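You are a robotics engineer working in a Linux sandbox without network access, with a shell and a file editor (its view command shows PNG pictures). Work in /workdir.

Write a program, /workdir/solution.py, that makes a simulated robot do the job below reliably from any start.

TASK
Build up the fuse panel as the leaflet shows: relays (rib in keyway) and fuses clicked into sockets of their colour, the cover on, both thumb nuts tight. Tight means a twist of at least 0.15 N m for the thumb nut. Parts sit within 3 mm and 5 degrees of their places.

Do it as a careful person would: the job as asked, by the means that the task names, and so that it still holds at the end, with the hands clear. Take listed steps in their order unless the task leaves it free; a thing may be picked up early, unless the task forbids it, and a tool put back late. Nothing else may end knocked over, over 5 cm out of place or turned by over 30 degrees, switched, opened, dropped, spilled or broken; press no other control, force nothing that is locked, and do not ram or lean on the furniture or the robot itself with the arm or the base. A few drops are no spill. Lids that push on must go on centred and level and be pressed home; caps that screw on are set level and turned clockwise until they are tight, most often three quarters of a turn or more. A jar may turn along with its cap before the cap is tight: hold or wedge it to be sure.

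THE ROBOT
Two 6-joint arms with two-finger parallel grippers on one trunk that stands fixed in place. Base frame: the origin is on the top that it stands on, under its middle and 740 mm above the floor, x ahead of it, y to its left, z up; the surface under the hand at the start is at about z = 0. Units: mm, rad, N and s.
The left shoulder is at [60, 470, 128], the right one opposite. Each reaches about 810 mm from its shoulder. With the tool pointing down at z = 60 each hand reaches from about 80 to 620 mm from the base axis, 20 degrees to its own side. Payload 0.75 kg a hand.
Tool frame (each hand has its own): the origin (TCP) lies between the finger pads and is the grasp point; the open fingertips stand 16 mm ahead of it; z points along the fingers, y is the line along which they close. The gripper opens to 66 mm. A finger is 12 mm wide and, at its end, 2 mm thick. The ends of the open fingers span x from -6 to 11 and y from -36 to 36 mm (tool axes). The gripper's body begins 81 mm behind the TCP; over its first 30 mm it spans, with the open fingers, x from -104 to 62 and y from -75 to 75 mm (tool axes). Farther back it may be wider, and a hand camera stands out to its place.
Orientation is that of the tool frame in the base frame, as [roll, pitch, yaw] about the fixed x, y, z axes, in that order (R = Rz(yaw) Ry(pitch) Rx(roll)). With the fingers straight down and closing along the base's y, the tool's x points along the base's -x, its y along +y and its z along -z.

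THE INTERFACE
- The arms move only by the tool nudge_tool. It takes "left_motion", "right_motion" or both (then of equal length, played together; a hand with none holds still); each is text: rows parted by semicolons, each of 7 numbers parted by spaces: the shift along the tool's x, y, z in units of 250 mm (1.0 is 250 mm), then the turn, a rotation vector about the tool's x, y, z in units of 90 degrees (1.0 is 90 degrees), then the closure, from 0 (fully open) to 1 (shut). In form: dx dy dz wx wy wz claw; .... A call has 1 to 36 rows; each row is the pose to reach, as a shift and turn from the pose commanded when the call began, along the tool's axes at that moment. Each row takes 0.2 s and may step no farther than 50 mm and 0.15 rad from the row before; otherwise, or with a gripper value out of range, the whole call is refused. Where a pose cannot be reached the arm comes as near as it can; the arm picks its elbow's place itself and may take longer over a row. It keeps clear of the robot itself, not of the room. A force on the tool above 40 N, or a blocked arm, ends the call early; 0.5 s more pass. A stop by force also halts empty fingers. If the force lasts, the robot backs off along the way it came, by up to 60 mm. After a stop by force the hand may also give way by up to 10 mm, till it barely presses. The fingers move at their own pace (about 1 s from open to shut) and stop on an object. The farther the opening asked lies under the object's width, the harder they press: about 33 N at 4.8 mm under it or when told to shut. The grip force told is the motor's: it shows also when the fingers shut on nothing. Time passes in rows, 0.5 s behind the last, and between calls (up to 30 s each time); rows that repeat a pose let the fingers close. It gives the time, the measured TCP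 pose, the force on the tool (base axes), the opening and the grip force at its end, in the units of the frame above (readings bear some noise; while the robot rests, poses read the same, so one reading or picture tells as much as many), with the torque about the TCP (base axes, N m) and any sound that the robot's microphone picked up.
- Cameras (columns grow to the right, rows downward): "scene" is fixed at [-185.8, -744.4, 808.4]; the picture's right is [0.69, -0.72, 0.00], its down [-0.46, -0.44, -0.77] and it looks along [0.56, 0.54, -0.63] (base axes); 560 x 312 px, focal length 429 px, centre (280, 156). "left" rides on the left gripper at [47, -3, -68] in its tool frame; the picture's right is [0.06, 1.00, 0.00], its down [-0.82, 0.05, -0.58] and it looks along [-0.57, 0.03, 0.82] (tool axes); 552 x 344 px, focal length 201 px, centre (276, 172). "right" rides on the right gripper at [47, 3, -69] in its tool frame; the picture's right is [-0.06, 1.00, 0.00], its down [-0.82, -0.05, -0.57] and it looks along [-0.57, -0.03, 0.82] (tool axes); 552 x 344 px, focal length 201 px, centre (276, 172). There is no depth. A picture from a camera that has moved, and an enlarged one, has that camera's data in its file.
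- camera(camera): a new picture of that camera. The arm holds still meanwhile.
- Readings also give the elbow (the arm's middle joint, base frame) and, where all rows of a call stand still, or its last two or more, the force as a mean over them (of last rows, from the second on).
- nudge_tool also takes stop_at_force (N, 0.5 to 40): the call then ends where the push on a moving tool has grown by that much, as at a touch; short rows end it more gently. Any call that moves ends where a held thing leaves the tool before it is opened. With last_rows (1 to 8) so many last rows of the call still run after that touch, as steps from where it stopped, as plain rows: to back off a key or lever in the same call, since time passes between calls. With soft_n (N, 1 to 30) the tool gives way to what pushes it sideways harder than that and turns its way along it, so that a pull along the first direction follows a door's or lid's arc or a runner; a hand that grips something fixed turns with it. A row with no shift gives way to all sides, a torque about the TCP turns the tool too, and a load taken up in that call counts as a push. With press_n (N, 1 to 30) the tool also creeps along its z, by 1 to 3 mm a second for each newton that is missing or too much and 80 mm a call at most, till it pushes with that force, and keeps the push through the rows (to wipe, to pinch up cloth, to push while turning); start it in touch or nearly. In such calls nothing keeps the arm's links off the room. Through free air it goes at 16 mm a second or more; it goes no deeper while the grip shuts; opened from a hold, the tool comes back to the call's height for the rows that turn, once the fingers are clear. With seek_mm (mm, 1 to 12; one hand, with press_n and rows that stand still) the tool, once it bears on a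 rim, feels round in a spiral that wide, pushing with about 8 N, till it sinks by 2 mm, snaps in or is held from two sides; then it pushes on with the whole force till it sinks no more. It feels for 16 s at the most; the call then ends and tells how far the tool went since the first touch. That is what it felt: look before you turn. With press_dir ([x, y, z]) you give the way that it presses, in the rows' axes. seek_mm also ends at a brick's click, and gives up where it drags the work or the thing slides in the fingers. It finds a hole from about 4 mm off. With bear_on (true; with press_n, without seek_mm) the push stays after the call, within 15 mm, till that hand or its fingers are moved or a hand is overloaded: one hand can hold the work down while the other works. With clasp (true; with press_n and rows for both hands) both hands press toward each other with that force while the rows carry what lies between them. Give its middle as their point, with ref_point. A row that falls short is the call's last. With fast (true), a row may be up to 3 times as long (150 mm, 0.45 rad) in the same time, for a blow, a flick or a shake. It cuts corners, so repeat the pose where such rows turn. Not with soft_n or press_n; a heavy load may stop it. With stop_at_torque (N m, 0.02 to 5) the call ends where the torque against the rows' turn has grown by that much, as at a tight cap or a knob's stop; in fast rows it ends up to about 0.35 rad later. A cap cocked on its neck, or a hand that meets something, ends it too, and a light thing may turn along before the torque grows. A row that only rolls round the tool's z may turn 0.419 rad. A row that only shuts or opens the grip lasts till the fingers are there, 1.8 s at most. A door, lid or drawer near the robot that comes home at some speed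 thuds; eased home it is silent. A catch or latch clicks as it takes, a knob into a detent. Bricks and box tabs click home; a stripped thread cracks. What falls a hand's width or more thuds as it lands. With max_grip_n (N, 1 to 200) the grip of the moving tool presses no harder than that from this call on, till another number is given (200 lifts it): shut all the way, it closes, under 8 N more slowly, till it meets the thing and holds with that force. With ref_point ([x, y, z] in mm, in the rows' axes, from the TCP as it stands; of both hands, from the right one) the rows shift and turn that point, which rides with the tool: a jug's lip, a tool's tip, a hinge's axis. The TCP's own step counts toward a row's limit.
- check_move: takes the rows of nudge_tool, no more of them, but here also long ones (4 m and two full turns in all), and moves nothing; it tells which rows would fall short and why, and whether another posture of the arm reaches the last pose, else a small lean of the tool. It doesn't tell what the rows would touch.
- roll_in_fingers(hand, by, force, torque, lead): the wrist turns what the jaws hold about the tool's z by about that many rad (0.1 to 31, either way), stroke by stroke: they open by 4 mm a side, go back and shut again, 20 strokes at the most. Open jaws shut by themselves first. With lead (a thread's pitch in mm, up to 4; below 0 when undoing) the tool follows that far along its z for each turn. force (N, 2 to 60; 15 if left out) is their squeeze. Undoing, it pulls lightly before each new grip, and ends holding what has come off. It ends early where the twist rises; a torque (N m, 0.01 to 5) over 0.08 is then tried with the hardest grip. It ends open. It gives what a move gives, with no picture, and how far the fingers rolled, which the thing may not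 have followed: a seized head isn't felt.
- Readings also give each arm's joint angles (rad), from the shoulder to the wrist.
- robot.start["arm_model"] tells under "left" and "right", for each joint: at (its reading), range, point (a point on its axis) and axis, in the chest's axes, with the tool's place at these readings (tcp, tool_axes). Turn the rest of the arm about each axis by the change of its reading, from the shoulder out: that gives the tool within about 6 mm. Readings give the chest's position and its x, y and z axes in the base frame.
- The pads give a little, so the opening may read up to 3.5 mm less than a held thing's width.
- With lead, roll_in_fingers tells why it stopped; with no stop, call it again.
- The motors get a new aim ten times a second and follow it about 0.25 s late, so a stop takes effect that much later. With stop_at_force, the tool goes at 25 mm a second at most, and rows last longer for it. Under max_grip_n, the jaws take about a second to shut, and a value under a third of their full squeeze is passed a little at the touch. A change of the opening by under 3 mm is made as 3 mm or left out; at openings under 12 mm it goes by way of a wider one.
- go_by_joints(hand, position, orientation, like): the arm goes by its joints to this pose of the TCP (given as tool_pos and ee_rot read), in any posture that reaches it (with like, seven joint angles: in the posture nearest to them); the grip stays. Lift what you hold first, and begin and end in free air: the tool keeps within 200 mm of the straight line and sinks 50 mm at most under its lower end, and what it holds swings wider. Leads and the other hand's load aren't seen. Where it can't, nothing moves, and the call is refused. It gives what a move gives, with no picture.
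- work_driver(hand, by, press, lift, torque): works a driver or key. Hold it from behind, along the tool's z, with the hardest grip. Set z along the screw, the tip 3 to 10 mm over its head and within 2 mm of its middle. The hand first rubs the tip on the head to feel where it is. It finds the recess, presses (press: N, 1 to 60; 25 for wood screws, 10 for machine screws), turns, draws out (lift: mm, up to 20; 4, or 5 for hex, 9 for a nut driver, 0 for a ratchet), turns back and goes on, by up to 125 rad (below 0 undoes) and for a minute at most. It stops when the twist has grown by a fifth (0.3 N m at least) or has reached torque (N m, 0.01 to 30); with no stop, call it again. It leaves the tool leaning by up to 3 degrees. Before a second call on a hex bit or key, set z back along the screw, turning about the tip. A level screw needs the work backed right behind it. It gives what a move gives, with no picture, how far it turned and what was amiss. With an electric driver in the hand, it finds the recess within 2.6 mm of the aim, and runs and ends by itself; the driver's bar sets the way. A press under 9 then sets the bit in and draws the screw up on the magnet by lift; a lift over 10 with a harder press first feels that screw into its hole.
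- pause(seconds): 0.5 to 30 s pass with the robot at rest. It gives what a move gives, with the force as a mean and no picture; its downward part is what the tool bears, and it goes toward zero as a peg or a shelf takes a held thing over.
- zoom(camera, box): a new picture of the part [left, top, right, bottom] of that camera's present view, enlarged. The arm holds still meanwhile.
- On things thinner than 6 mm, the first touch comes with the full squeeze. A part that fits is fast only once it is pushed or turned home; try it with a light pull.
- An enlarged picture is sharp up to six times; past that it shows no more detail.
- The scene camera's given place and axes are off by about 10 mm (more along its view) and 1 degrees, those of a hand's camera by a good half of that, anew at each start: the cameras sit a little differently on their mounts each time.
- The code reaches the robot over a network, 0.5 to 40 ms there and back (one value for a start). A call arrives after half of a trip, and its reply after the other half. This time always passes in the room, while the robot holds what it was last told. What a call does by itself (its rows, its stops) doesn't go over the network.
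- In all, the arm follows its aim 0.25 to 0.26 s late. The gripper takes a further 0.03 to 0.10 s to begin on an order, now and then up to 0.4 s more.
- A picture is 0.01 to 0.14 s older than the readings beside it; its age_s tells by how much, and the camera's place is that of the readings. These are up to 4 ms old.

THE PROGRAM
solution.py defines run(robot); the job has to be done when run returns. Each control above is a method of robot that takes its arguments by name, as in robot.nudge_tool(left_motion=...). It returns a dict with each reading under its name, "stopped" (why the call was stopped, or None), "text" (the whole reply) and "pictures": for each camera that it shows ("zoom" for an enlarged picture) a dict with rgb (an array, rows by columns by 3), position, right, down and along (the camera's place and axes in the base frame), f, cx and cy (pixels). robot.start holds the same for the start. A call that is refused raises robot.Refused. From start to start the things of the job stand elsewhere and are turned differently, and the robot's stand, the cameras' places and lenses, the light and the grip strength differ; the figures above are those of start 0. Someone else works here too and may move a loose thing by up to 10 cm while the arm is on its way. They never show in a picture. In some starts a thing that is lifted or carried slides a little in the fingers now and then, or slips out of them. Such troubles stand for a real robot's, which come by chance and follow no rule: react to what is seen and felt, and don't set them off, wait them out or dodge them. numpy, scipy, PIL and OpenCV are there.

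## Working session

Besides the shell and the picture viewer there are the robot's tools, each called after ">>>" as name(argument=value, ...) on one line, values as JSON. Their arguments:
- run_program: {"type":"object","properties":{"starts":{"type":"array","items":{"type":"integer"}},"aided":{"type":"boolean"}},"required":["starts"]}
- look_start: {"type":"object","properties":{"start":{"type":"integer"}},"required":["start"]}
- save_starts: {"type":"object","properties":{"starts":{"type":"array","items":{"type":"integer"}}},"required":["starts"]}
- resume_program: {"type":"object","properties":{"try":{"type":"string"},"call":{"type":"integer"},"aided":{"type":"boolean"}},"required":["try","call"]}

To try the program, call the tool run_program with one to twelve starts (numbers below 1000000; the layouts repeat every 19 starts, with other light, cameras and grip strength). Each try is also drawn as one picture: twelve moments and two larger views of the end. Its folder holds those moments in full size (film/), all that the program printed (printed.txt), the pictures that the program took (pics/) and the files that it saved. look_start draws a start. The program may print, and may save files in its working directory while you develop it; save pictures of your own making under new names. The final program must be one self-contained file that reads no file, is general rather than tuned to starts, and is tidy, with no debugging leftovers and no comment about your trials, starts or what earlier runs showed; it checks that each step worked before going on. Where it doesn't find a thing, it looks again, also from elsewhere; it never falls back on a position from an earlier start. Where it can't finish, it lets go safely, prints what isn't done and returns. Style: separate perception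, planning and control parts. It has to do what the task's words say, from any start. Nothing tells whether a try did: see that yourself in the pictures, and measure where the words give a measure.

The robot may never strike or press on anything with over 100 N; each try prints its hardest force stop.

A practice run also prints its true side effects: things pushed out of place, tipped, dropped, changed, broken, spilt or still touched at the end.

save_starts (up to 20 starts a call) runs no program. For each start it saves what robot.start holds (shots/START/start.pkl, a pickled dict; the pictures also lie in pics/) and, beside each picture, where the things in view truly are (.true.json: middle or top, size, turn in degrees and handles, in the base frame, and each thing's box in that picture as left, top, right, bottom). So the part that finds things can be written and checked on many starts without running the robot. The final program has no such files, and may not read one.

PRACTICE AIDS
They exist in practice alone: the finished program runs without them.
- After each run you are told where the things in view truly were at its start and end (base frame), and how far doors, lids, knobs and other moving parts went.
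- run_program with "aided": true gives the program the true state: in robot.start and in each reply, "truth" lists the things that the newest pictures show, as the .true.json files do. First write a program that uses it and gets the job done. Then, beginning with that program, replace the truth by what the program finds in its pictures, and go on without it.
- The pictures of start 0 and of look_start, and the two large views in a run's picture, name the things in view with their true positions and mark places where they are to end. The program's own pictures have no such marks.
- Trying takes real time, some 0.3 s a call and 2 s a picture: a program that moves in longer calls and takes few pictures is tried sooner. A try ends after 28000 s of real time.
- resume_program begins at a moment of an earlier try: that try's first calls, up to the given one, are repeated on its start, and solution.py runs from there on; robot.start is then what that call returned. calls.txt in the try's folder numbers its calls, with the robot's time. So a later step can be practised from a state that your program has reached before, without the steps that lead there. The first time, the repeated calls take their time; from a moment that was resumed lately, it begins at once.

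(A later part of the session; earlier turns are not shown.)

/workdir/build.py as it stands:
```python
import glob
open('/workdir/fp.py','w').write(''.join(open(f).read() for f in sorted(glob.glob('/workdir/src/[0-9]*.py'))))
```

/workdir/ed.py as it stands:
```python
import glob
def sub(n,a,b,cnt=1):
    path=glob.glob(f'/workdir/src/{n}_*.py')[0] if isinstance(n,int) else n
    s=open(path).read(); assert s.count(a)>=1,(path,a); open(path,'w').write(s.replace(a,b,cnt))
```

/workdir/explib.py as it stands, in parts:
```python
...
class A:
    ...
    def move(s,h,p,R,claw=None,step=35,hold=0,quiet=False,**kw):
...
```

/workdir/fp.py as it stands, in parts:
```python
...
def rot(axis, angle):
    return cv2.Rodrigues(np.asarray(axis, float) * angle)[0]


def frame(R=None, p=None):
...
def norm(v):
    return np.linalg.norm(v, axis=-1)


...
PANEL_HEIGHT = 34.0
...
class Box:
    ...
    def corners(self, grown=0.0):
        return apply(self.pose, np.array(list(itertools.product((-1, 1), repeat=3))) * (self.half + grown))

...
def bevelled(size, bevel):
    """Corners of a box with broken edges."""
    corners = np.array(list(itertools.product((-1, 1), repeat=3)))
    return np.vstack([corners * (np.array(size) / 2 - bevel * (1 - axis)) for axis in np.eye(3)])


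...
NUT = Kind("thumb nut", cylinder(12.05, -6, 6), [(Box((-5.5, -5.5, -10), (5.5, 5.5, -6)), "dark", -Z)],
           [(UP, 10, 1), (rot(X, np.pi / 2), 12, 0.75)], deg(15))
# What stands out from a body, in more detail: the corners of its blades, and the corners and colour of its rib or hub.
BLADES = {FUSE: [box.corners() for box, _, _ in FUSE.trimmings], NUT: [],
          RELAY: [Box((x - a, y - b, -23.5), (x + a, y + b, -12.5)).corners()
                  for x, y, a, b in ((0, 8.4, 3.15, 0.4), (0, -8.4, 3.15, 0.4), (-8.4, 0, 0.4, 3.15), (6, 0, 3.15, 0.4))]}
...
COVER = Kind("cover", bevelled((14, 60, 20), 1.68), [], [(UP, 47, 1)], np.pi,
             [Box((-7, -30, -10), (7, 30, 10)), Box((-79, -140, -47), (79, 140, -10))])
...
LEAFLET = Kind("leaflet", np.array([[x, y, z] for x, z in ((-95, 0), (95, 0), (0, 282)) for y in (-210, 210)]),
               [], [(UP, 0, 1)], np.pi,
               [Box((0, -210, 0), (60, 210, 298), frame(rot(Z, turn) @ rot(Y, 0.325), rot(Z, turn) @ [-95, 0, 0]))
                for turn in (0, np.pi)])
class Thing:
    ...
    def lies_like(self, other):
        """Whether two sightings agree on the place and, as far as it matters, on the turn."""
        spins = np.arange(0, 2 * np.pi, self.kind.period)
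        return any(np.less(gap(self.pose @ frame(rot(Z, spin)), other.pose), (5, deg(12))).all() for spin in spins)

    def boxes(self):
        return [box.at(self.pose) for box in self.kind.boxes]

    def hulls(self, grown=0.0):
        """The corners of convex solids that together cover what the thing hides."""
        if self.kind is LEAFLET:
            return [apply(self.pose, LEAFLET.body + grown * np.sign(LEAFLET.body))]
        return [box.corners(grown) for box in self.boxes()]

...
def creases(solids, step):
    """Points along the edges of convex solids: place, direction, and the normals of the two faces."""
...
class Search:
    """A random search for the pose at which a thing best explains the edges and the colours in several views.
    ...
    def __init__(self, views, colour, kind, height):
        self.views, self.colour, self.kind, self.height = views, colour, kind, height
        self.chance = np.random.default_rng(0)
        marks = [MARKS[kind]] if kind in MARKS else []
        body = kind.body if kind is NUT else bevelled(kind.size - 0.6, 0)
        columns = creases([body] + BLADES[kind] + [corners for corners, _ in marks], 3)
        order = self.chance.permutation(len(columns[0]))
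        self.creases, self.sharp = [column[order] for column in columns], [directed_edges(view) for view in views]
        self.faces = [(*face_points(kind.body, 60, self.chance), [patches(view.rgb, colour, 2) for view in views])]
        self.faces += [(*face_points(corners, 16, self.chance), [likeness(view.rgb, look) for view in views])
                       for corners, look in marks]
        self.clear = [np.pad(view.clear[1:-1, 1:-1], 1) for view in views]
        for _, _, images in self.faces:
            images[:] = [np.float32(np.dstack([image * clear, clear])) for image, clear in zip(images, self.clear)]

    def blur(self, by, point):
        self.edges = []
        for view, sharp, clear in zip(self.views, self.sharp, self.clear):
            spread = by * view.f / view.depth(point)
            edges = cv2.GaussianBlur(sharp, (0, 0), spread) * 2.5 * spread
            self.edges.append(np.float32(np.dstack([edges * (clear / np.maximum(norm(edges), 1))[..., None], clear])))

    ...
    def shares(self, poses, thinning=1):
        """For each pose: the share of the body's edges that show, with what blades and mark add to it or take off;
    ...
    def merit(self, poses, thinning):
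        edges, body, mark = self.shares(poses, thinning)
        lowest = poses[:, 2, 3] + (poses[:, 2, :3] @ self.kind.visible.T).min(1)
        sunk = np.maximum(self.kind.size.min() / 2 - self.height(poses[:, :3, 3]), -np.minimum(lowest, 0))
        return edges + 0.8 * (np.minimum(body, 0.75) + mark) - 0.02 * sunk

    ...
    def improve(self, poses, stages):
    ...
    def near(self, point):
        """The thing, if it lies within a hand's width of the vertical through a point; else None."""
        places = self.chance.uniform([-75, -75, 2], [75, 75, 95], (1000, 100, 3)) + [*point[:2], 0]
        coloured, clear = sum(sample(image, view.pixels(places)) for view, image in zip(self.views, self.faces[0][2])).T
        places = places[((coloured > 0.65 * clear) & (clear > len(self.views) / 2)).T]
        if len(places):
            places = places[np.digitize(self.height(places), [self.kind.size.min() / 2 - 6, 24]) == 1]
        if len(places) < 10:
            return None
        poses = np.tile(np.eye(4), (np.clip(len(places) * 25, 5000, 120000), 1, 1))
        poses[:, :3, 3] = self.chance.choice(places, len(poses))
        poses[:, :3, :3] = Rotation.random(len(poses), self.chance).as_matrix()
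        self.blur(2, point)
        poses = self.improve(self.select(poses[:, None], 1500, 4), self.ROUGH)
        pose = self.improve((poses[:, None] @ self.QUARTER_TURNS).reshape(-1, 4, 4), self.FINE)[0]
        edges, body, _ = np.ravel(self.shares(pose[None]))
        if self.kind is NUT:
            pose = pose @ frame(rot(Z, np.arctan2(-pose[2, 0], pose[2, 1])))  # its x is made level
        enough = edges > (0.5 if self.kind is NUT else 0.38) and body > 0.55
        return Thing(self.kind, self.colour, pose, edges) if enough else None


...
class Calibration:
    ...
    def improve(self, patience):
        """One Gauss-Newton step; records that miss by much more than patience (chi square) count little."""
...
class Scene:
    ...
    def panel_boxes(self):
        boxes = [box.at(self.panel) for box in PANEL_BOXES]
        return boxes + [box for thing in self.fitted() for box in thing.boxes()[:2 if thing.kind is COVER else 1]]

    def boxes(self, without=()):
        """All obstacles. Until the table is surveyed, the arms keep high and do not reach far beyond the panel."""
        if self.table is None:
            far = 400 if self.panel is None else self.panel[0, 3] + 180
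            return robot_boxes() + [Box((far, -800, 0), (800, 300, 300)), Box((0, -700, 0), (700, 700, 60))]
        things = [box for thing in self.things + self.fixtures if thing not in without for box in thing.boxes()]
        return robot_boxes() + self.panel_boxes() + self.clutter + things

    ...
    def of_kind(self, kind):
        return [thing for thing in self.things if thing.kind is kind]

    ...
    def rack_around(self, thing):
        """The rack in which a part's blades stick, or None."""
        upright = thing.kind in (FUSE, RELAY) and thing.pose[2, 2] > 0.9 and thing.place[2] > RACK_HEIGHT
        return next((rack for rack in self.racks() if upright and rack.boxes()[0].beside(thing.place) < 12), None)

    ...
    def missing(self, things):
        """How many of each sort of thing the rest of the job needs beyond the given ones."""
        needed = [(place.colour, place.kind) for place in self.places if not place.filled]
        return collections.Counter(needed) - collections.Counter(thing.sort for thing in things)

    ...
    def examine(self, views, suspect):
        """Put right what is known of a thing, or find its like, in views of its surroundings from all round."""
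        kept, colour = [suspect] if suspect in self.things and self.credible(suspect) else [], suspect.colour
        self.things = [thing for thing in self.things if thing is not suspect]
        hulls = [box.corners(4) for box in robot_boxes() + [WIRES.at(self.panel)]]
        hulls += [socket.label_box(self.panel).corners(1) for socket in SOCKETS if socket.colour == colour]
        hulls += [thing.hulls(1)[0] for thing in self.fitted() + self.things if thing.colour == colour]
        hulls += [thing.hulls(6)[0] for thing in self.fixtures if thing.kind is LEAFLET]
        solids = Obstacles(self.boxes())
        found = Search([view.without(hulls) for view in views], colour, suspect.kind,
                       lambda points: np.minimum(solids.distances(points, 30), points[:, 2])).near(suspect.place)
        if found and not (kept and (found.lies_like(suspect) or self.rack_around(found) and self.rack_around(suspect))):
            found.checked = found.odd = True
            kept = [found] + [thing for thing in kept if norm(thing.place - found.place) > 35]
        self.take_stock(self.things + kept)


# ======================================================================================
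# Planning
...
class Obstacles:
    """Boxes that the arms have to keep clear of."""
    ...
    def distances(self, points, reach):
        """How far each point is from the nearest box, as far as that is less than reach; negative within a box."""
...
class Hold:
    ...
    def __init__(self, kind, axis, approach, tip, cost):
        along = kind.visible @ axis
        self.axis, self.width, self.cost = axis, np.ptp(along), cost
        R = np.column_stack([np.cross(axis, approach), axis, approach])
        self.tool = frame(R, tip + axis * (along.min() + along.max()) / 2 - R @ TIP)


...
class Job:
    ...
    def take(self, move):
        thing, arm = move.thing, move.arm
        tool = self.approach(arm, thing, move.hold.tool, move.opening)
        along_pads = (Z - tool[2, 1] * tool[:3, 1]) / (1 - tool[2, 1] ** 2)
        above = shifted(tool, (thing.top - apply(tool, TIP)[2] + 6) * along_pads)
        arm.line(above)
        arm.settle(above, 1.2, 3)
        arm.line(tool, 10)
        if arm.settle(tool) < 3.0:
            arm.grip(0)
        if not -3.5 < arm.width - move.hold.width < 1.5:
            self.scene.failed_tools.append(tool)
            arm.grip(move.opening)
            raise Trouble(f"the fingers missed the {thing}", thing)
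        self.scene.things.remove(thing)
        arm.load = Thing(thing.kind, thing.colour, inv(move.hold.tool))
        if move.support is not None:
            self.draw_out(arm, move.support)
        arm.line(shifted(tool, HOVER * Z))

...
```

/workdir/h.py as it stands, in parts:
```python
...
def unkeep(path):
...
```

View /workdir/tmp/g.png

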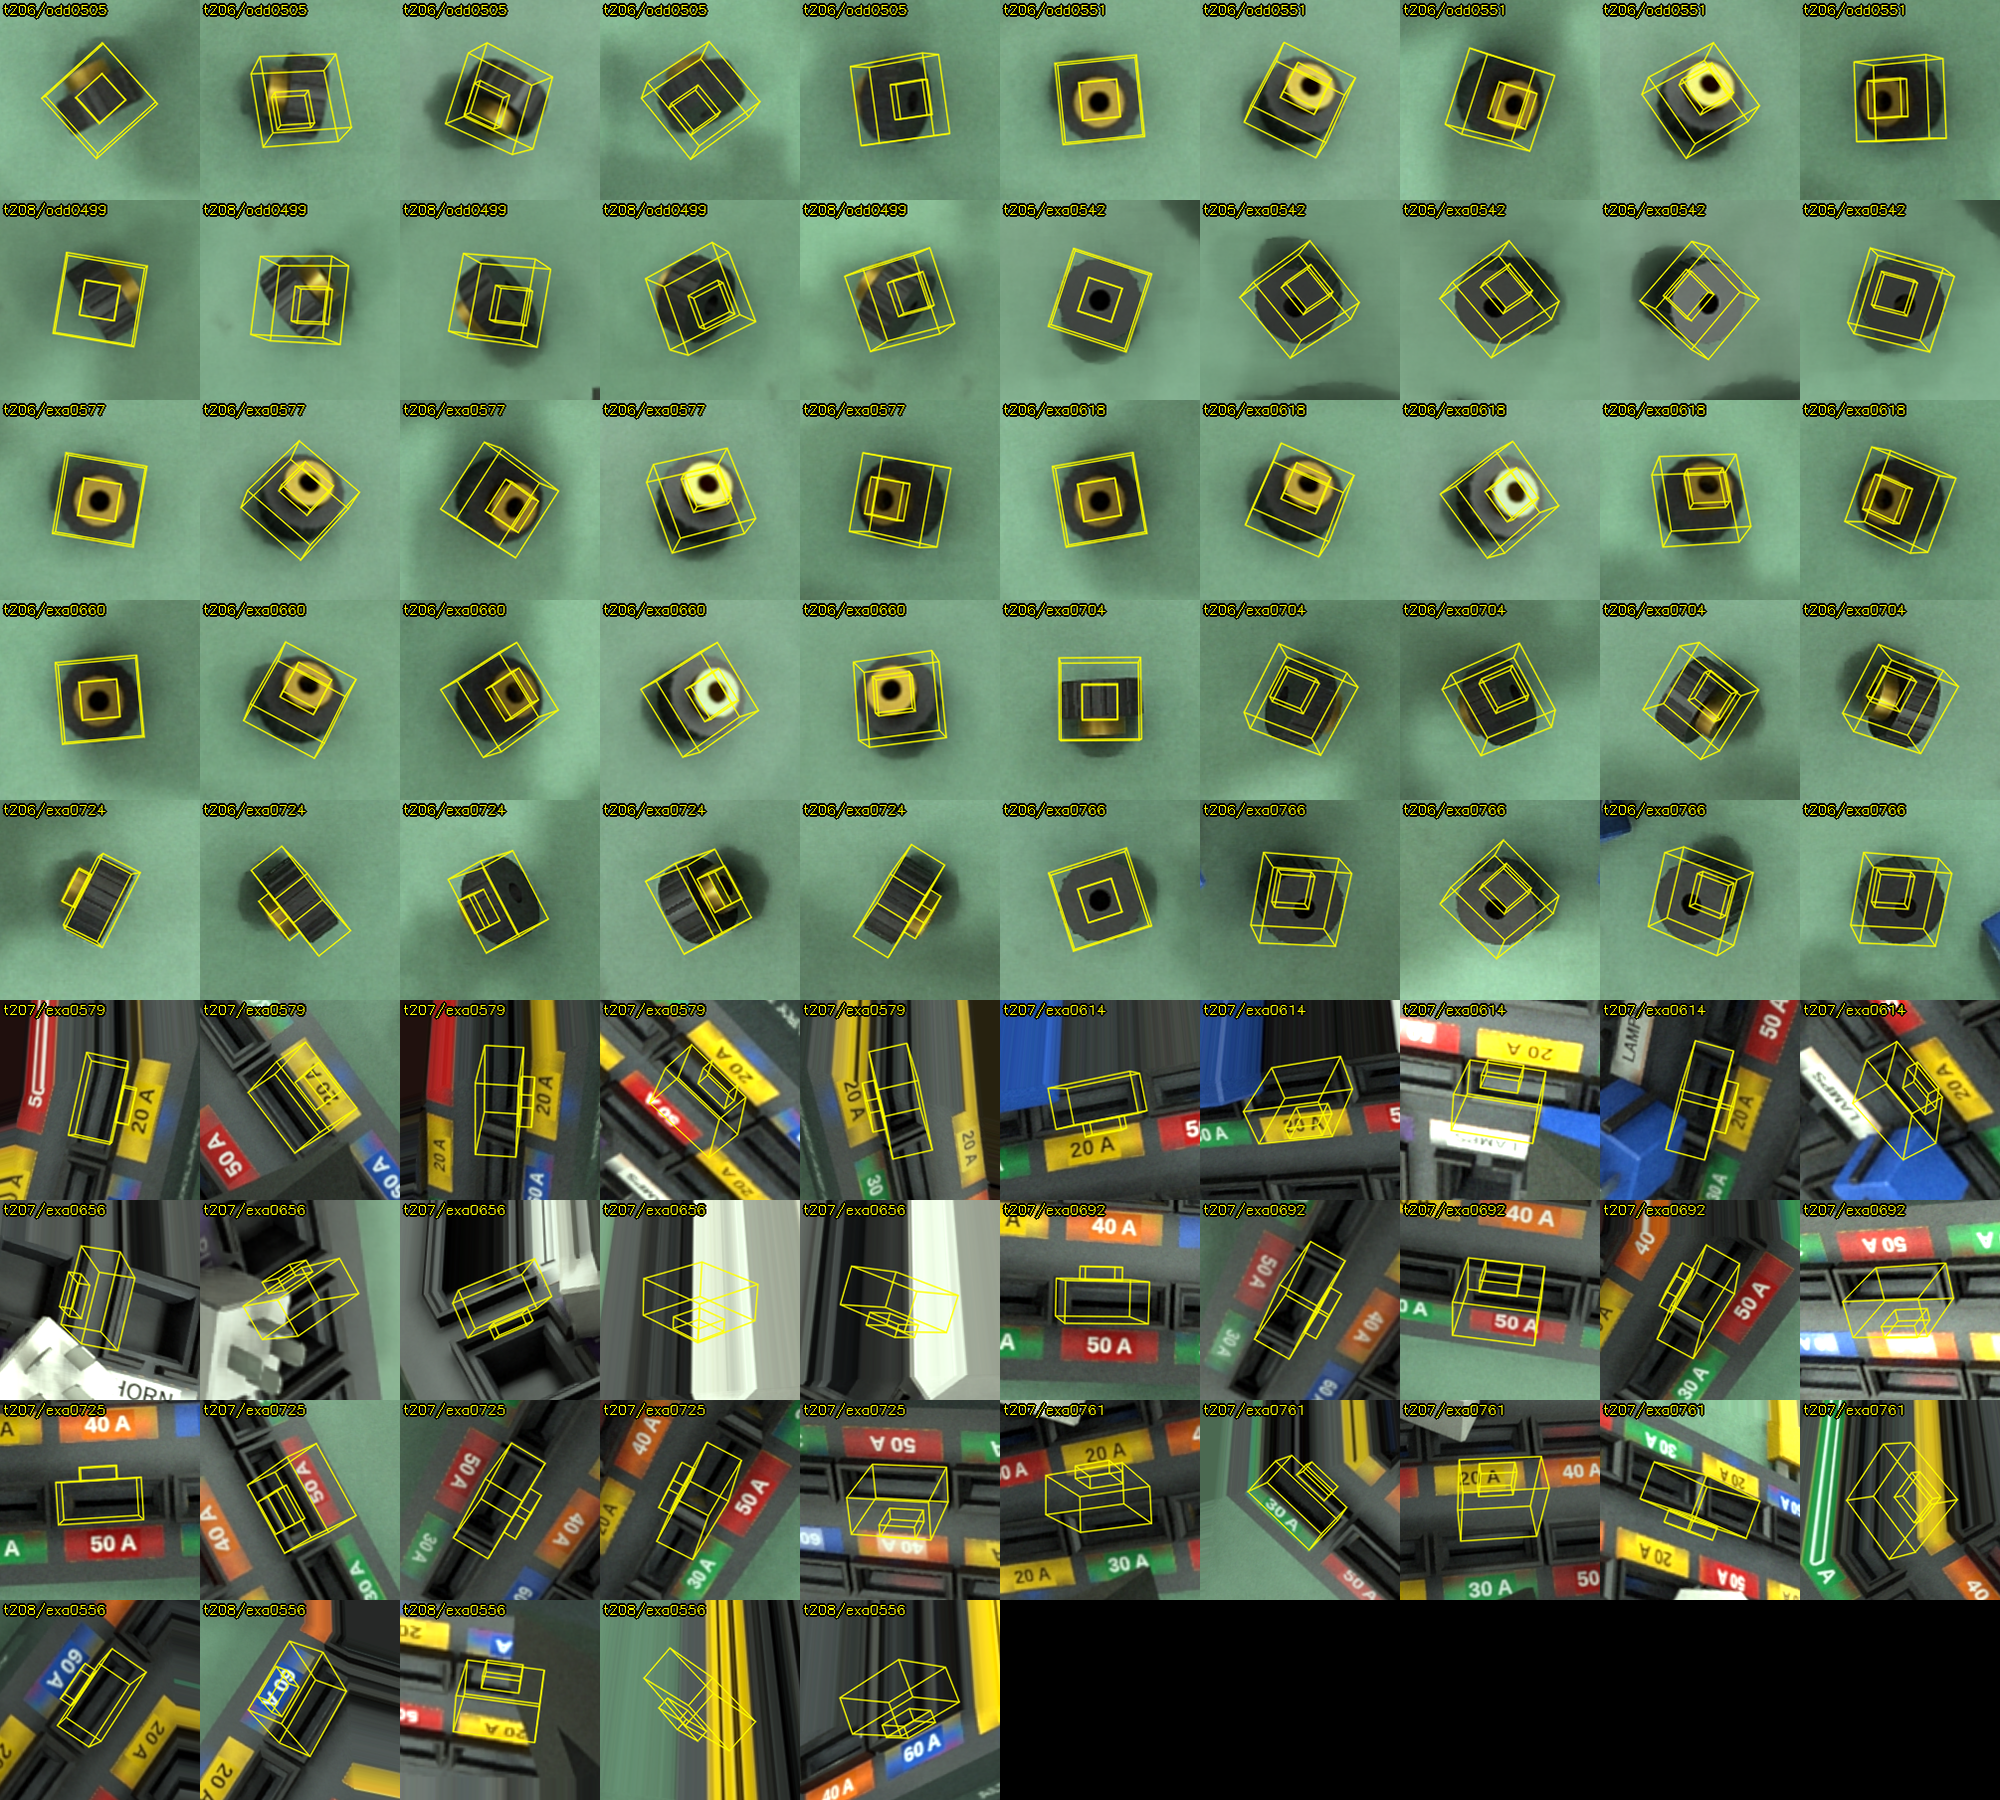

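```bash
cd /workdir && cat > t49.py <<'E'
from h import *
for f in ['runs/051_start206/odd0505.pkl','runs/051_start208/odd0499.pkl']:
    views,sc,point,(colour,kind,p),truth=unkeep(f)
    tr=[x for x in sc.things if x.colour==colour and norm((x.place-p)[:2])<30][0]
    sc.things.remove(tr)
    ob=Obstacles(sc.boxes()); S=Search(views,colour,kind,lambda p:np.minimum(ob.distances(p,30),p[:,2]))
    pose=S.improve(np.repeat(tr.pose[None],20,0),S.FINE)[0]
    print(pose[:3,3],pose[2,:3],np.ravel(S.shares(pose[None])))
    up=frame(None,[*pose[:2,3],10])
    for b,th in ((2,4),(1.5,2),(1.2,2),(1,1)):
        S.blur(b,p); sp=np.array([pose@frame(rot(Z,a)) for a in np.arange(0,6.2,1.)]); su=np.array([up@frame(rot(Z,a)) for a in np.arange(0,6.2,1.)])
        print(b,th,S.merit(sp,th),S.merit(su,th))
    orig=S.select
    def sel(fam,keep,th):
        o=orig(fam,keep,th); print('  keep',keep,'rim',(abs(o[:,2,2])<.3).sum(),'right',(o[:,:3,2]@pose[:3,2]>.95).sum(),S.merit(o[:3],th),o[0,2,:3]); return o
    S.select=sel; S.near(point)
E
python3 t49.py
```

```text
[429.58 201.75  12.85] [ 0.2   0.98 -0.02] [0.59 0.78 0.07]
2 4 [1.06 1.09 1.01 1.07 0.87 1.01 1.07] [-0.16 -0.01 -0.46 -0.01 -0.16 -0.11 -0.31]
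1.5 2 [1.06 1.1  1.06 0.95 1.   1.14 1.07] [0.79 0.91 0.8  0.81 0.79 0.84 0.77]
1.2 2 [1.05 1.09 1.06 0.95 0.98 1.13 1.06] [0.74 0.87 0.75 0.76 0.73 0.8  0.73]
1 1 [1.3  1.27 1.25 1.28 1.26 1.28 1.29] [1.03 0.95 0.99 1.06 0.96 1.02 1.05]
  keep 1500 rim 404 right 30 [1.35 1.29 1.27] [-0.07 -0.17 -0.98]
  keep 500 rim 46 right 11 [1.43 1.39 1.35] [ 0.16  0.2  -0.97]
  keep 500 rim 36 right 12 [1.46 1.46 1.43] [ 0.53  0.29 -0.8 ]
  keep 100 rim 2 right 2 [1.18 1.18 1.17] [ 0.02  0.3  -0.95]
  keep 100 rim 2 right 2 [1.19 1.18 1.18] [-0.08 -0.01 -1.  ]
  keep 12 rim 0 right 0 [1.12 1.12 1.11] [-0.08 -0.01 -1.  ]
  keep 12 rim 0 right 0 [1.12 1.12 1.11] [-0.08 -0.01 -1.  ]
  keep 80 rim 2 right 2 [1.12 1.11 1.1 ] [-0.01 -0.29  0.96]
  keep 80 rim 2 right 2 [1.12 1.12 1.11] [ 0.02 -0.01  1.  ]
  keep 20 rim 0 right 0 [1.07 1.06 1.06] [ 0.05 -0.12  0.99]
  keep 20 rim 0 right 0 [1.07 1.07 1.07] [ 0.05 -0.12  0.99]
  keep 20 rim 0 right 0 [1.07 1.07 1.07] [ 0.   -0.11  0.99]
  keep 4 rim 0 right 0 [1.02 1.01 1.01] [ 0.   -0.1   0.99]
  keep 4 rim 0 right 0 [1.02 1.01 1.01] [ 0.   -0.1   0.99]
  keep 4 rim 0 right 0 [1.02 1.01 1.01] [ 0.   -0.1   0.99]
  keep 4 rim 0 right 0 [1.02 1.02 1.01] [ 0.   -0.1   0.99]
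[ 448.2  -238.38   12.  ] [ 0.13  0.99 -0.02] [0.61 0.84 0.07]
2 4 [0.96 0.84 0.76 0.83 0.76 0.86 0.95] [-0.78 -0.7   0.17  0.08  0.01 -0.   -0.69]
1.5 2 [0.97 0.96 0.87 0.77 0.93 0.98 0.94] [0.88 0.86 0.91 0.92 0.88 0.8  0.89]
1.2 2 [1.   0.98 0.9  0.8  0.95 1.01 0.97] [0.83 0.81 0.86 0.88 0.84 0.76 0.84]
1 1 [1.29 1.26 1.26 1.27 1.27 1.28 1.29] [1.05 1.09 1.03 1.02 1.09 1.03 1.03]
  keep 1500 rim 409 right 22 [1.41 1.37 1.34] [ 0.62  0.22 -0.76]
  keep 500 rim 45 right 3 [1.49 1.46 1.44] [ 0.69  0.32 -0.65]
  keep 500 rim 41 right 3 [1.61 1.57 1.55] [ 0.53  0.57 -0.62]
  keep 100 rim 0 right 0 [1.2  1.2  1.19] [ 0.23  0.26 -0.94]
  keep 100 rim 0 right 0 [1.22 1.21 1.21] [-0.28 -0.47 -0.84]
  keep 12 rim 0 right 0 [1.16 1.15 1.15] [ 0.24  0.18 -0.95]
  keep 12 rim 0 right 0 [1.16 1.15 1.15] [ 0.24  0.18 -0.95]
  keep 80 rim 0 right 0 [1.12 1.12 1.11] [-0.28 -0.56 -0.78]
  keep 80 rim 0 right 0 [1.14 1.12 1.12] [-0.2  -0.56 -0.8 ]
  keep 20 rim 0 right 0 [1.08 1.06 1.05] [-0.22 -0.53 -0.82]
  keep 20 rim 0 right 0 [1.08 1.07 1.06] [-0.22 -0.53 -0.82]
  keep 20 rim 0 right 0 [1.08 1.07 1.07] [-0.22 -0.53 -0.82]
  keep 4 rim 0 right 0 [1.02 1.01 1.  ] [0.01 0.06 1.  ]
  keep 4 rim 0 right 0 [1.02 1.01 1.  ] [0.03 0.07 1.  ]
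  keep 4 rim 0 right 0 [1.02 1.02 1.  ] [-0.07 -0.05  1.  ]
  keep 4 rim 0 right 0 [1.02 1.02 1.  ] [-0.04 -0.05  1.  ]
```

```bash
cd /workdir && PYTHONPATH=. python3 - <<'E'
from ed import sub
sub(4,'''        body = kind.body if kind is NUT else bevelled(kind.size - 0.6, 0)
        columns = creases([body] + BLADES[kind] + [corners for corners, _ in marks], 3)
''','''        if kind is NUT:
            columns = creases([kind.body], 1)
        else:
            columns = creases([bevelled(kind.size - 0.6, 0)] + BLADES[kind] + [corners for corners, _ in marks], 3)
''')
sub(2,"FUSE.trimmings], NUT: [],\n","FUSE.trimmings],\n")
sub(4,"edges, body, _ = np.ravel(self.shares(pose[None]))","edges, body, mark = np.ravel(self.shares(pose[None]))")
sub(4,"and body > 0.55","and body + mark > 0.55")
E
python3 build.py; python3 t48.py runs/051_start206/odd05*.pkl runs/051_start208/odd0499.pkl runs/051_start20*/exa*.pkl; ls runs/049*/ runs/050*/ | head -40
```

```text
places 263 206/odd0505.pkl [0.49 0.79 0.07] [430. 202.  12.] [ 0.    1.   -0.04] [430. 200.  12.]
places 350 206/odd0551.pkl [0.67 0.51 0.04] [431. 241.   6.] [-0.    0.06 -1.  ] [430. 240.   6.]
places 242 208/odd0499.pkl [0.5  0.84 0.08] [ 448. -239.   12.] [-0.    1.   -0.02] [ 450. -240.   12.]
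places 468 205/exa0542.pkl [0.69 0.88 0.  ] [90. 39. 10.] [-0.  0.  1.] [90. 39. 10.]
places 298 206/exa0577.pkl [0.68 0.46 0.03] [431. 240.   6.] [ 0.    0.03 -1.  ] [430. 240.   6.]
places 148 206/exa0618.pkl [0.69 0.45 0.02] [430. 201.   5.] [-0.    0.02 -1.  ] [430. 200.   6.]
places 186 206/exa0660.pkl [0.7  0.46 0.02] [430. 240.   5.] [-0.    0.06 -1.  ] [430. 240.   6.]
places 308 206/exa0704.pkl [0.56 0.81 0.04] [  88. -181.   12.] [ 0.    1.   -0.01] [  89. -181.   12.]
places 301 206/exa0724.pkl [0.56 0.85 0.08] [  88. -181.   12.] [-0.    1.    0.01] [  90. -180.   12.]
places 1758 206/exa0766.pkl [0.7  0.93 0.  ] [ 198. -143.   10.] [-0.    0.01  1.  ] [ 199. -143.   10.]
places 1625 207/exa0579.pkl [0.69 0.82 0.05] [229. -82.  45.] [0.   0.93 0.36] [150. -80.  10.]
places 6986 207/exa0614.pkl [0.55 0.68 0.01] [232. -85.  44.] [ 0.  1. -0.] [229. -82.  46.]
places 17161 207/exa0656.pkl [ 0.66  0.82 -0.11] [ 229. -115.   49.] [-0.    0.99  0.12] [270. -51.  44.]
places 8540 207/exa0692.pkl [0.58 0.75 0.08] [267. -51.  45.] [-0.    0.98  0.19] [ 232. -115.   45.]
places 11392 207/exa0725.pkl [0.61 0.91 0.03] [232. -83.  44.] [-0.    1.   -0.05] [ 233. -150.   45.]
places 12408 207/exa0761.pkl [ 0.61  0.82 -0.04] [ 244. -122.   56.] [-0.    0.91  0.41] [ 270. -189.   44.]
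places 1293 208/exa0556.pkl [0.69 0.88 0.  ] [150. -39.  10.] [-0.    0.01  1.  ] [150. -39.  10.]
runs/049_start200/:
calls.txt
d0179_update.jpg
d0183_hover.jpg
d0196_hand.jpg
d0197_sight.jpg
d0227_update.jpg
d0231_hover.jpg
d0248_hand.jpg
d0249_sight.jpg
d0284_update.jpg
d0288_hover.jpg
d0307_hover.jpg
d0322_hand.jpg
d0323_sight.jpg
d0350_update.jpg
d0354_hover.jpg
d0373_hover.jpg
d0385_hand.jpg
d0386_sight.jpg
d0411_update.jpg
d0415_hover.jpg
d0433_hover.jpg
d0449_hand.jpg
d0450_sight.jpg
d0480_update.jpg
d0484_hover.jpg
d0520_update.jpg
d0524_hover.jpg
d0562_update.jpg
d0568_hover.jpg
d0607_update.jpg
d0611_hover.jpg
d0651_update.jpg
d0655_hover.jpg
d0692_update.jpg
d0696_hover.jpg
d0736_update.jpg
d0740_hover.jpg
d0776_update.jpg
```

```bash
cd /workdir && PYTHONPATH=. python3 - <<'E'
from ed import sub
sub(4,'''        edges, body, mark = np.ravel(self.shares(pose[None]))
        if self.kind is NUT:
            pose = pose @ frame(rot(Z, np.arctan2(-pose[2, 0], pose[2, 1])))  # its x is made level
        enough = edges > (0.5 if self.kind is NUT else 0.38) and body + mark > 0.55
''','''        edges, body, _ = np.ravel(self.shares(pose[None]))
        enough = edges > 0.38 and body > 0.55
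        if self.kind is NUT:
            pose = pose @ frame(rot(Z, np.arctan2(-pose[2, 0], pose[2, 1])))  # its x is made level
            enough = edges > (0.56 if pose[2, 3] > PANEL_HEIGHT else 0.42) and body > 0.38
''')
sub(5,'''        hulls += [thing.hulls(6)[0] for thing in self.fixtures if thing.kind is LEAFLET]
        solids''','''        hulls += [thing.hulls(6)[0] for thing in self.fixtures if thing.kind is LEAFLET]
        if colour == "dark" and self.of_kind(COVER):
            hulls.append(self.panel_boxes()[0].corners(2))
        solids''')
sub(5,'''        if found and not (kept and (found.lies_like(suspect) or self.rack_around(found) and self.rack_around(suspect))):
            found.checked = found.odd = True
            kept = [found] + [thing for thing in kept if norm(thing.place - found.place) > 35]
''','''        if found and not (kept and (found.lies_like(suspect) or self.rack_around(found) and self.rack_around(suspect))):
            found.checked = found.odd = True
            if kept and norm(suspect.place - found.place) < 35:
                kept = [found]
            elif self.missing(self.things + kept)[found.sort]:
                kept.append(found)
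''')
sub(8,"if not -3.5 < arm.width - move.hold.width < 1.5:","if not move.hold.least_width - 3.5 < arm.width < move.hold.width + 1.5:")
sub(7,'''        self.axis, self.width, self.cost = axis, np.ptp(along), cost
''','''        self.axis, self.width, self.least_width, self.cost = axis, np.ptp(along), np.ptp(kind.body @ axis), cost
''')
E
python3 build.py; grep -n "hold.axis\|\.axis" src/*.py | head; grep -n -E "missed|shut" runs/051_start20[5-8]/log.txt | head -30; cat src/3_control.py
```

```text
src/7_moves.py:14:        self.axis, self.width, self.least_width, self.cost = axis, np.ptp(along), np.ptp(kind.body @ axis), cost
runs/051_start205/log.txt:11:194    shut 29.7
runs/051_start205/log.txt:18:222    shut 26.7
runs/051_start205/log.txt:19:223   TROUBLE the fingers missed the purple relay [429.  20.  14.]
runs/051_start205/log.txt:26:237    shut 34.8
runs/051_start205/log.txt:33:254    shut 29.7
runs/051_start205/log.txt:50:313    shut 29.7
runs/051_start205/log.txt:57:338    shut 26.7
runs/051_start205/log.txt:58:339   TROUBLE the fingers missed the white relay [ 89. -82.  14.]
runs/051_start205/log.txt:65:361   TROUBLE the fingers missed the white relay [409. 225.  14.]
runs/051_start205/log.txt:71:375    shut 27.9
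runs/051_start205/log.txt:83:415    shut 27.9
runs/051_start205/log.txt:90:431    shut 27.9
runs/051_start205/log.txt:99:455    shut 22.8
runs/051_start205/log.txt:106:475    shut 22.5
runs/051_start205/log.txt:114:493    shut 22.5
runs/051_start205/log.txt:121:510    shut 22.5
runs/051_start206/log.txt:9:185    shut 30.0
runs/051_start206/log.txt:19:230    shut 30.0
runs/051_start206/log.txt:29:272    shut 30.0
runs/051_start206/log.txt:36:293    shut 30.0
runs/051_start206/log.txt:45:311    shut 30.0
runs/051_start206/log.txt:55:352    shut 30.0
runs/051_start206/log.txt:62:370    shut 30.0
runs/051_start206/log.txt:71:393    shut 27.8
runs/051_start206/log.txt:78:412    shut 27.8
runs/051_start206/log.txt:87:435    shut 27.8
runs/051_start206/log.txt:94:453    shut 27.8
runs/051_start206/log.txt:103:475    shut 22.7
runs/051_start206/log.txt:112:521    shut 22.7
runs/051_start206/log.txt:123:584    shut 22.4


# ======================================================================================
# Control
# ======================================================================================

class Trouble(Exception):
    """A step did not work out. doubt is the thing, if any, that has to be looked for around its place."""

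    def __init__(self, what, doubt=None):
        super().__init__(what)
        self.doubt = doubt


class Blocked(Trouble):
    """The arm could not get to where it was sent."""


class Arm:
    """One arm with its gripper and camera.

    Poses and joint angles are true ones: readings plus the calibrated offsets. The motors
    are aimed beyond the wanted angles to make up for sag and friction. load is the thing
    in the fingers, with its pose in the tool's frame.
    """

    STIFFNESS = np.array([43.0, 265.0, 227.0, 78.0, 37.0, 10.4])
    CLOSE_ENOUGH = np.array([0.7, 0.8, 1.0, 2.0, 2.0, 4.0]) / 1000
    FULL_WIDTH = 66.0
    NOTHING_THERE = 9.5
    STROKE = 5.1

    def __init__(self, robot, side):
        self.robot, self.side = robot, side
        self.sign = 1 if side == "left" else -1
        self.reading = robot.start
        self.chain = Chain(np.array(self.reading["chest position"]) + [60, self.sign * 470, 0])
        self.home = np.array([self.sign * 0.25, -0.55, 1.75, 0.0, 1.7, 0.0])
        self.offsets = np.zeros(6)
        self.mount_error = np.zeros(6)
        self.mount = inv(self.read_pose()) @ camera_frame(robot.start["pictures"][side])
        self.gains = table_gains(robot.start["pictures"][side]["rgb"])
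        self.lens = View(robot.start["pictures"][side], np.eye(4), self.gains)
        self.aim = self.read_joints()
        self.closure = 0.0
        self.heard = []
        self.load = None

    # ---- readings

    def read_pose(self):
        R = Rotation.from_euler("xyz", self.reading[self.side + "_ee_rot"]).as_matrix()
        return frame(R, self.reading[self.side + "_tool_pos"])

    def read_joints(self):
        signs = [-self.sign, 1, 1, -self.sign, 1, -self.sign]
        told = np.delete(self.reading[self.side + "_joint angles"], 2) * signs
        return (told + self.chain.joints(self.read_pose())) / 2

    @property
    def q(self):
        return self.read_joints() + self.offsets

    @property
    def pose(self):
        return self.chain.tool(self.q)

    @property
    def width(self):
        return self.reading[self.side + "_width"]

    @property
    def force(self):
        return np.array(self.reading[self.side + "_wrist_force"])

    @property
    def touching(self):
        return self.force[2] > 9 or norm(self.force) > 16

    @property
    def clicked(self):
        return any("snap" in sound for sound in self.heard)

    @property
    def held(self):
        """The load, with its pose in the base frame."""
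        return Thing(self.load.kind, self.load.colour, self.pose @ self.load.pose)

    @property
    def hand(self):
        return hand_points(self.width, tuple(self.load.boxes()) if self.load else ())

    def camera_pose(self, q):
        return self.chain.tool(q) @ self.mount @ twist(self.mount_error)

    def ask(self, control, **arguments):
        try:
            return control(**arguments)
        except self.robot.Refused as refusal:
            raise Trouble(f"the robot refused a call ({refusal})") from None

    def call(self, control, **arguments):
        """Use one of the robot's controls, and take note of its readings."""
        self.reading = self.ask(control, **arguments)
        if self.reading.get("heard"):
            self.heard.append(str(self.reading["heard"]))

    def wait(self):
        self.call(self.robot.pause, seconds=0.5)

    # ---- rows

    def play(self, q):
        """Per joint: the aim's lead that balances the arm's weight, and the friction's dead band."""
        lever = abs(np.sin(q[1] + self.chain.BEND)) * 5.2 + 3.4
        tilt = np.sin(q[3]) * np.sin(q[4]) * np.sin(q[1] + q[2])
        centre = np.array([0, -2.3 * lever, -9, 4 * tilt, 0, 0])
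        band = np.array([2.5, 3.5 + lever, 7, 3, 3, 2])
        return centre / 1000, band / 1000

    def guess_aim(self):
        """Assume that the motors aim where the arm stands, as they do after the robot has ended a move by itself."""
        q = self.read_joints()
        self.aim = q + self.play(q)[0]

    def resync(self):
        """Give the motors an absolute aim where the arm stands, so that rows start from a known pose."""
        self.guess_aim()
        T = self.chain.tool(self.aim)
        with contextlib.suppress(Trouble):
            self.call(self.robot.go_by_joints, hand=self.side, like=self.reading[self.side + "_joint angles"],
                      position=T[:3, 3].tolist(), orientation=Rotation.from_matrix(T[:3, :3]).as_euler("xyz").tolist())

    def send(self, aims, **options):
        """Play one row for each aim (joint angles as read). False if the robot ended the move early."""
        for first in range(0, len(aims), 36):
            batch = aims[first:first + 36]
            back = inv(self.chain.tool(self.aim))
            rows = [untwist(back @ self.chain.tool(q)) / ([250] * 3 + [np.pi / 2] * 3) for q in batch]
            text = ";".join(" ".join(f"{v:.6f}" for v in (*row, self.closure)) for row in rows)
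            self.call(self.robot.nudge_tool, **{self.side + "_motion": text}, **options)
            self.aim = batch[-1]
            short = self.reading["stopped"] or "as far as" in self.reading["text"]
            if short:
                self.guess_aim()
            if self.load and self.width < 4:
                lost, self.load = self.held, None
                raise Trouble(f"the {lost} slipped from the fingers", lost)
            if short:
                return False
        return True

    def spread(self, aims, pace):
        """Fill in aims so that no row is longer than pace (mm) or turns too far."""
        rows, last = [], self.aim
        for q in aims:
            count = 1
            while True:
                steps = [last + (q - last) * k / count for k in range(count + 1)]
                poses = [self.chain.tool(s) for s in steps]
                worst = max(max(d / pace, a / min(0.14, pace / 100)) for d, a in map(gap, poses, poses[1:]))
                if worst <= 1:
                    break
                count = max(count + 1, int(count * worst))
            rows += steps[1:]
            last = q
        return rows

    # ---- moves

    def follow(self, path, pace=45.0):
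        """Go through true joint angles, leading each joint by its play."""
        aims, last = [], self.q
        for q in path:
            centre, band = self.play(q)
            aims.append(q - self.offsets + centre + band * np.clip((q - last) / 0.002, -1, 1))
            last = q
        return self.send(self.spread(aims, pace))

    def line(self, goal, pace=20.0):
        """Go straight to a pose."""
        start = self.pose
        length, angle = gap(start, goal)
        count = int(max(length / min(pace, 12), angle / 0.06)) + 1
        return self.follow([self.chain.joints(between(start, goal, (k + 1) / count)) for k in range(count)], pace)

    def correct(self, goal, gain=0.7):
        """One step of closed-loop control toward a nearby pose."""
        now = self.read_joints()
        error = self.chain.joints(goal) - self.q
        centre, band = self.play(now)
        way, lead = np.sign(error), self.aim - now
        edge = centre + way * band * 0.8
        lead = np.where(way * (lead - edge) > 0, lead, edge)
        aim = np.where(abs(error) > self.CLOSE_ENOUGH, now + lead + gain * error, self.aim)
        return self.send(self.spread([aim], 8.0))

    def settle(self, goal, within=0.8, tries=8):
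        """Come to rest at a nearby pose in free air, giving up at a touch; returns the distance left."""
        for done in range(tries):
            distance, angle = gap(self.pose, goal)
            if max(distance, np.degrees(angle)) < within * (1 + done / 8) or self.touching or not self.correct(goal):
                break
        return gap(self.pose, goal)[0]

    def pushing(self, q, force):
        """The aim with which the tool, held up at the joint angles q, pushes with a force vector."""
        torque = self.chain.jacobian(q)[:3].T @ np.asarray(force, float) / 1000
        return q - self.offsets + self.play(q)[0] + torque / self.STIFFNESS

    def press(self, at, force, pace=4.0):
        return self.send(self.spread([self.pushing(self.chain.joints(at), force)], pace))

    def drag(self, shift, force):
        """Go straight along a shift while pushing with a force vector."""
        start, last, aims = self.pose, self.q, []
        for share in np.linspace(0, 1, int(norm(shift) / 4) + 2)[1:]:
            q = self.chain.joints(shifted(start, share * shift))
            aims.append(self.pushing(q, force) + self.play(q)[1] * np.clip((q - last) / 0.002, -1, 1))
            last = q
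        return self.send(self.spread(aims, 8.0))

    def click(self, top):
        """From above, press harder and harder on a part whose top is near a pose, until it clicks.

        Returns how far below that pose the fingertips got.
        """
        depth = lambda: top[2, 3] - self.pose[2, 3]
        self.line(shifted(top, 8 * Z))
        self.settle(shifted(top, 7 * Z), 1.0, 3)
        self.heard.clear()
        self.line(shifted(top, -3 * Z), 8)
        for force in (12, 21, 28, 33, 37, 41):
            if not self.clicked and depth() < self.NOTHING_THERE:
                self.press(shifted(top, -depth() * Z), -force * Z)
        self.relax()
        return depth()

    def seek(self, force):
        """Feel round for a hole under the load, and push it in."""
        still = ";".join([f"0 0 0 0 0 0 {self.closure}"] * 3)
        self.call(self.robot.nudge_tool, press_n=force, seek_mm=3, **{self.side + "_motion": still})
        self.resync()

    def roll(self, angle, force, **options):
        """Turn the wrist while pushing with a force vector; False if that ended early."""
        aim, count = self.pushing(self.q, force), int(abs(angle) / 0.3) + 1
        aim[5] = self.aim[5]
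        self.send(self.spread([aim], 4.0))
        return self.send([aim + np.eye(6)[5] * angle * (k + 1) / count for k in range(count)], **options)

    def withstands(self, torque):
        """Whether a nut between the fingers bears that much clockwise twist, once it has been turned on with it."""
        self.resync()
        self.grip(0)
        for _ in range(22):
            self.send([self.aim + np.eye(6)[5] * 0.015])
            if self.width > 4 and abs(self.reading[self.side + "_ft_torque"][2]) > torque:
                return True
        return False

    def work_loose(self):
        """Draw the load up with a light pull, rocking it if it sits tight; False if it does not come out."""
        start, tight = self.pose, False
        for stroke in range(30):
            risen = (apply(self.pose, TIP) - apply(start, TIP))[2]
            if risen > 28:
                return True
            self.press(rocked(shifted(start, risen * Z), tight * (-1) ** stroke), 11 * Z, 8.0)
            tight |= self.force[2] < -6
        return False

    def relax(self):
        self.press(self.pose, np.zeros(3))

    def grip(self, width, force=200):
        """Open or shut the fingers to a width; zero squeezes, at most with the force."""
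        self.closure, self.load = float(np.clip(1 - width / self.FULL_WIDTH, 0, 1)), None
        self.send([self.aim] * 2, max_grip_n=force)

    def rise(self, height, pace=20.0):
        """Go straight up, as far as the joints allow; False if the hand was held back."""
        steps = [self.chain.joints(shifted(self.pose, h * Z)) for h in np.linspace(0, height, int(height / 12) + 2)]
        return self.follow([np.clip(q, self.chain.LOW - 0.1, self.chain.HIGH + 0.1) for q in steps[1:]], pace)

    # ---- camera

    def picture(self, box):
        picture = self.ask(self.robot.zoom, camera=self.side, box=[float(v) for v in box])["pictures"]["zoom"]
        read = self.chain.joints(camera_frame(picture) @ inv(self.mount))
        view = View(picture, self.camera_pose(read + self.offsets), self.gains)
        view.arm, view.read, view.tool, view.width = self, read, self.chain.tool(read + self.offsets), self.width
        return view

    def view(self, points=None, margin=0.0, hide_fingers=True):
        """A picture of the hand camera, enlarged to the given points plus a margin (mm) if there are any."""
        if points is None:
            view = self.picture([0, 0, *self.lens.size])
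        else:
            view = self.picture(self.lens.box_around(apply(inv(self.camera_pose(self.q)), points), margin))
        if hide_fingers:
            view.hide_fingers()
        return view

    def panorama(self):
        """Two enlarged pictures that cover the clear upper half of the camera's view."""
        width, height = self.lens.size / 2
        views = [self.picture([left, 0, left + width, height]) for left in (0.1 * width, 0.9 * width)]
        for view in views:
            view.hide_fingers()
        return views


class Fitting:
    """Moves that join the load of an arm to a seat. Heights are those of the load over the seat."""

    def __init__(self, arm, seat):
        self.arm, self.seat, self.grip = arm, seat, arm.load.pose

    def at(self, height):
        return shifted(self.seat, height * Z) @ inv(self.grip)

    @property
    def height(self):
        return (inv(self.seat) @ self.arm.pose @ self.grip)[2, 3]

    def come_down(self, clear, to):
        """Come to rest at a height that is clear, then go straight down."""
        self.arm.line(self.at(clear + 1))
        self.arm.settle(self.at(clear), 0.5)
        self.arm.line(self.at(to), 5)

    def find_way_in(self, clear, depth, force, strays):
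        """Come down over the seat, or beside it by one of the strays, till a light push sinks the load below a depth."""
        aimed = self.seat
        for stray in [np.zeros(6)] + [side * np.array(stray) for stray in strays for side in (1, -1)]:
            self.seat = aimed @ twist(stray)
            self.come_down(clear, depth - 1.5)
            self.arm.press(self.at(self.height), -force * Z)
            if self.height < depth:
                return True
        return False

    def push_in(self):
        """Push a part into its socket till it is well started; False if it does not go in."""
        if self.find_way_in(18, 10.3, 9, [(0, 1.6, 0, 0, 0, 0)]):
            for force in (16, 22, 26):
                if self.height > 6:
                    self.arm.press(self.at(self.height), -force * Z)
        self.arm.relax()
        return -3 < self.height < 7

    def lower_onto_studs(self):
        """Lower the cover over the studs; False if it does not come down."""
        if self.find_way_in(16, 9.5, 4, [(2, 0, 0, 0, 0, 0), (0, 2, 0, 0, 0, 0), (0, 0, 0, 0, 0, deg(1))]):
            self.arm.line(self.at(0), 5)
            self.arm.press(self.at(self.height), -8 * Z)
        self.arm.relax()
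        return self.height < 2.5

    def start_thread(self):
        """Set a nut on its stud and turn it; True if it then stands a pull."""
        self.come_down(5, -0.5)
        self.arm.seek(9)
        for angle in (1.0, self.arm.STROKE - 1.0):
            self.arm.roll(angle, -9 * Z)
        before = self.height
        self.arm.press(self.arm.pose, 14 * Z)
        holds = self.height < before + 1.0
        self.arm.relax()
        if not holds:
            self.arm.roll(-self.arm.STROKE, 0 * Z)
        return holds
```

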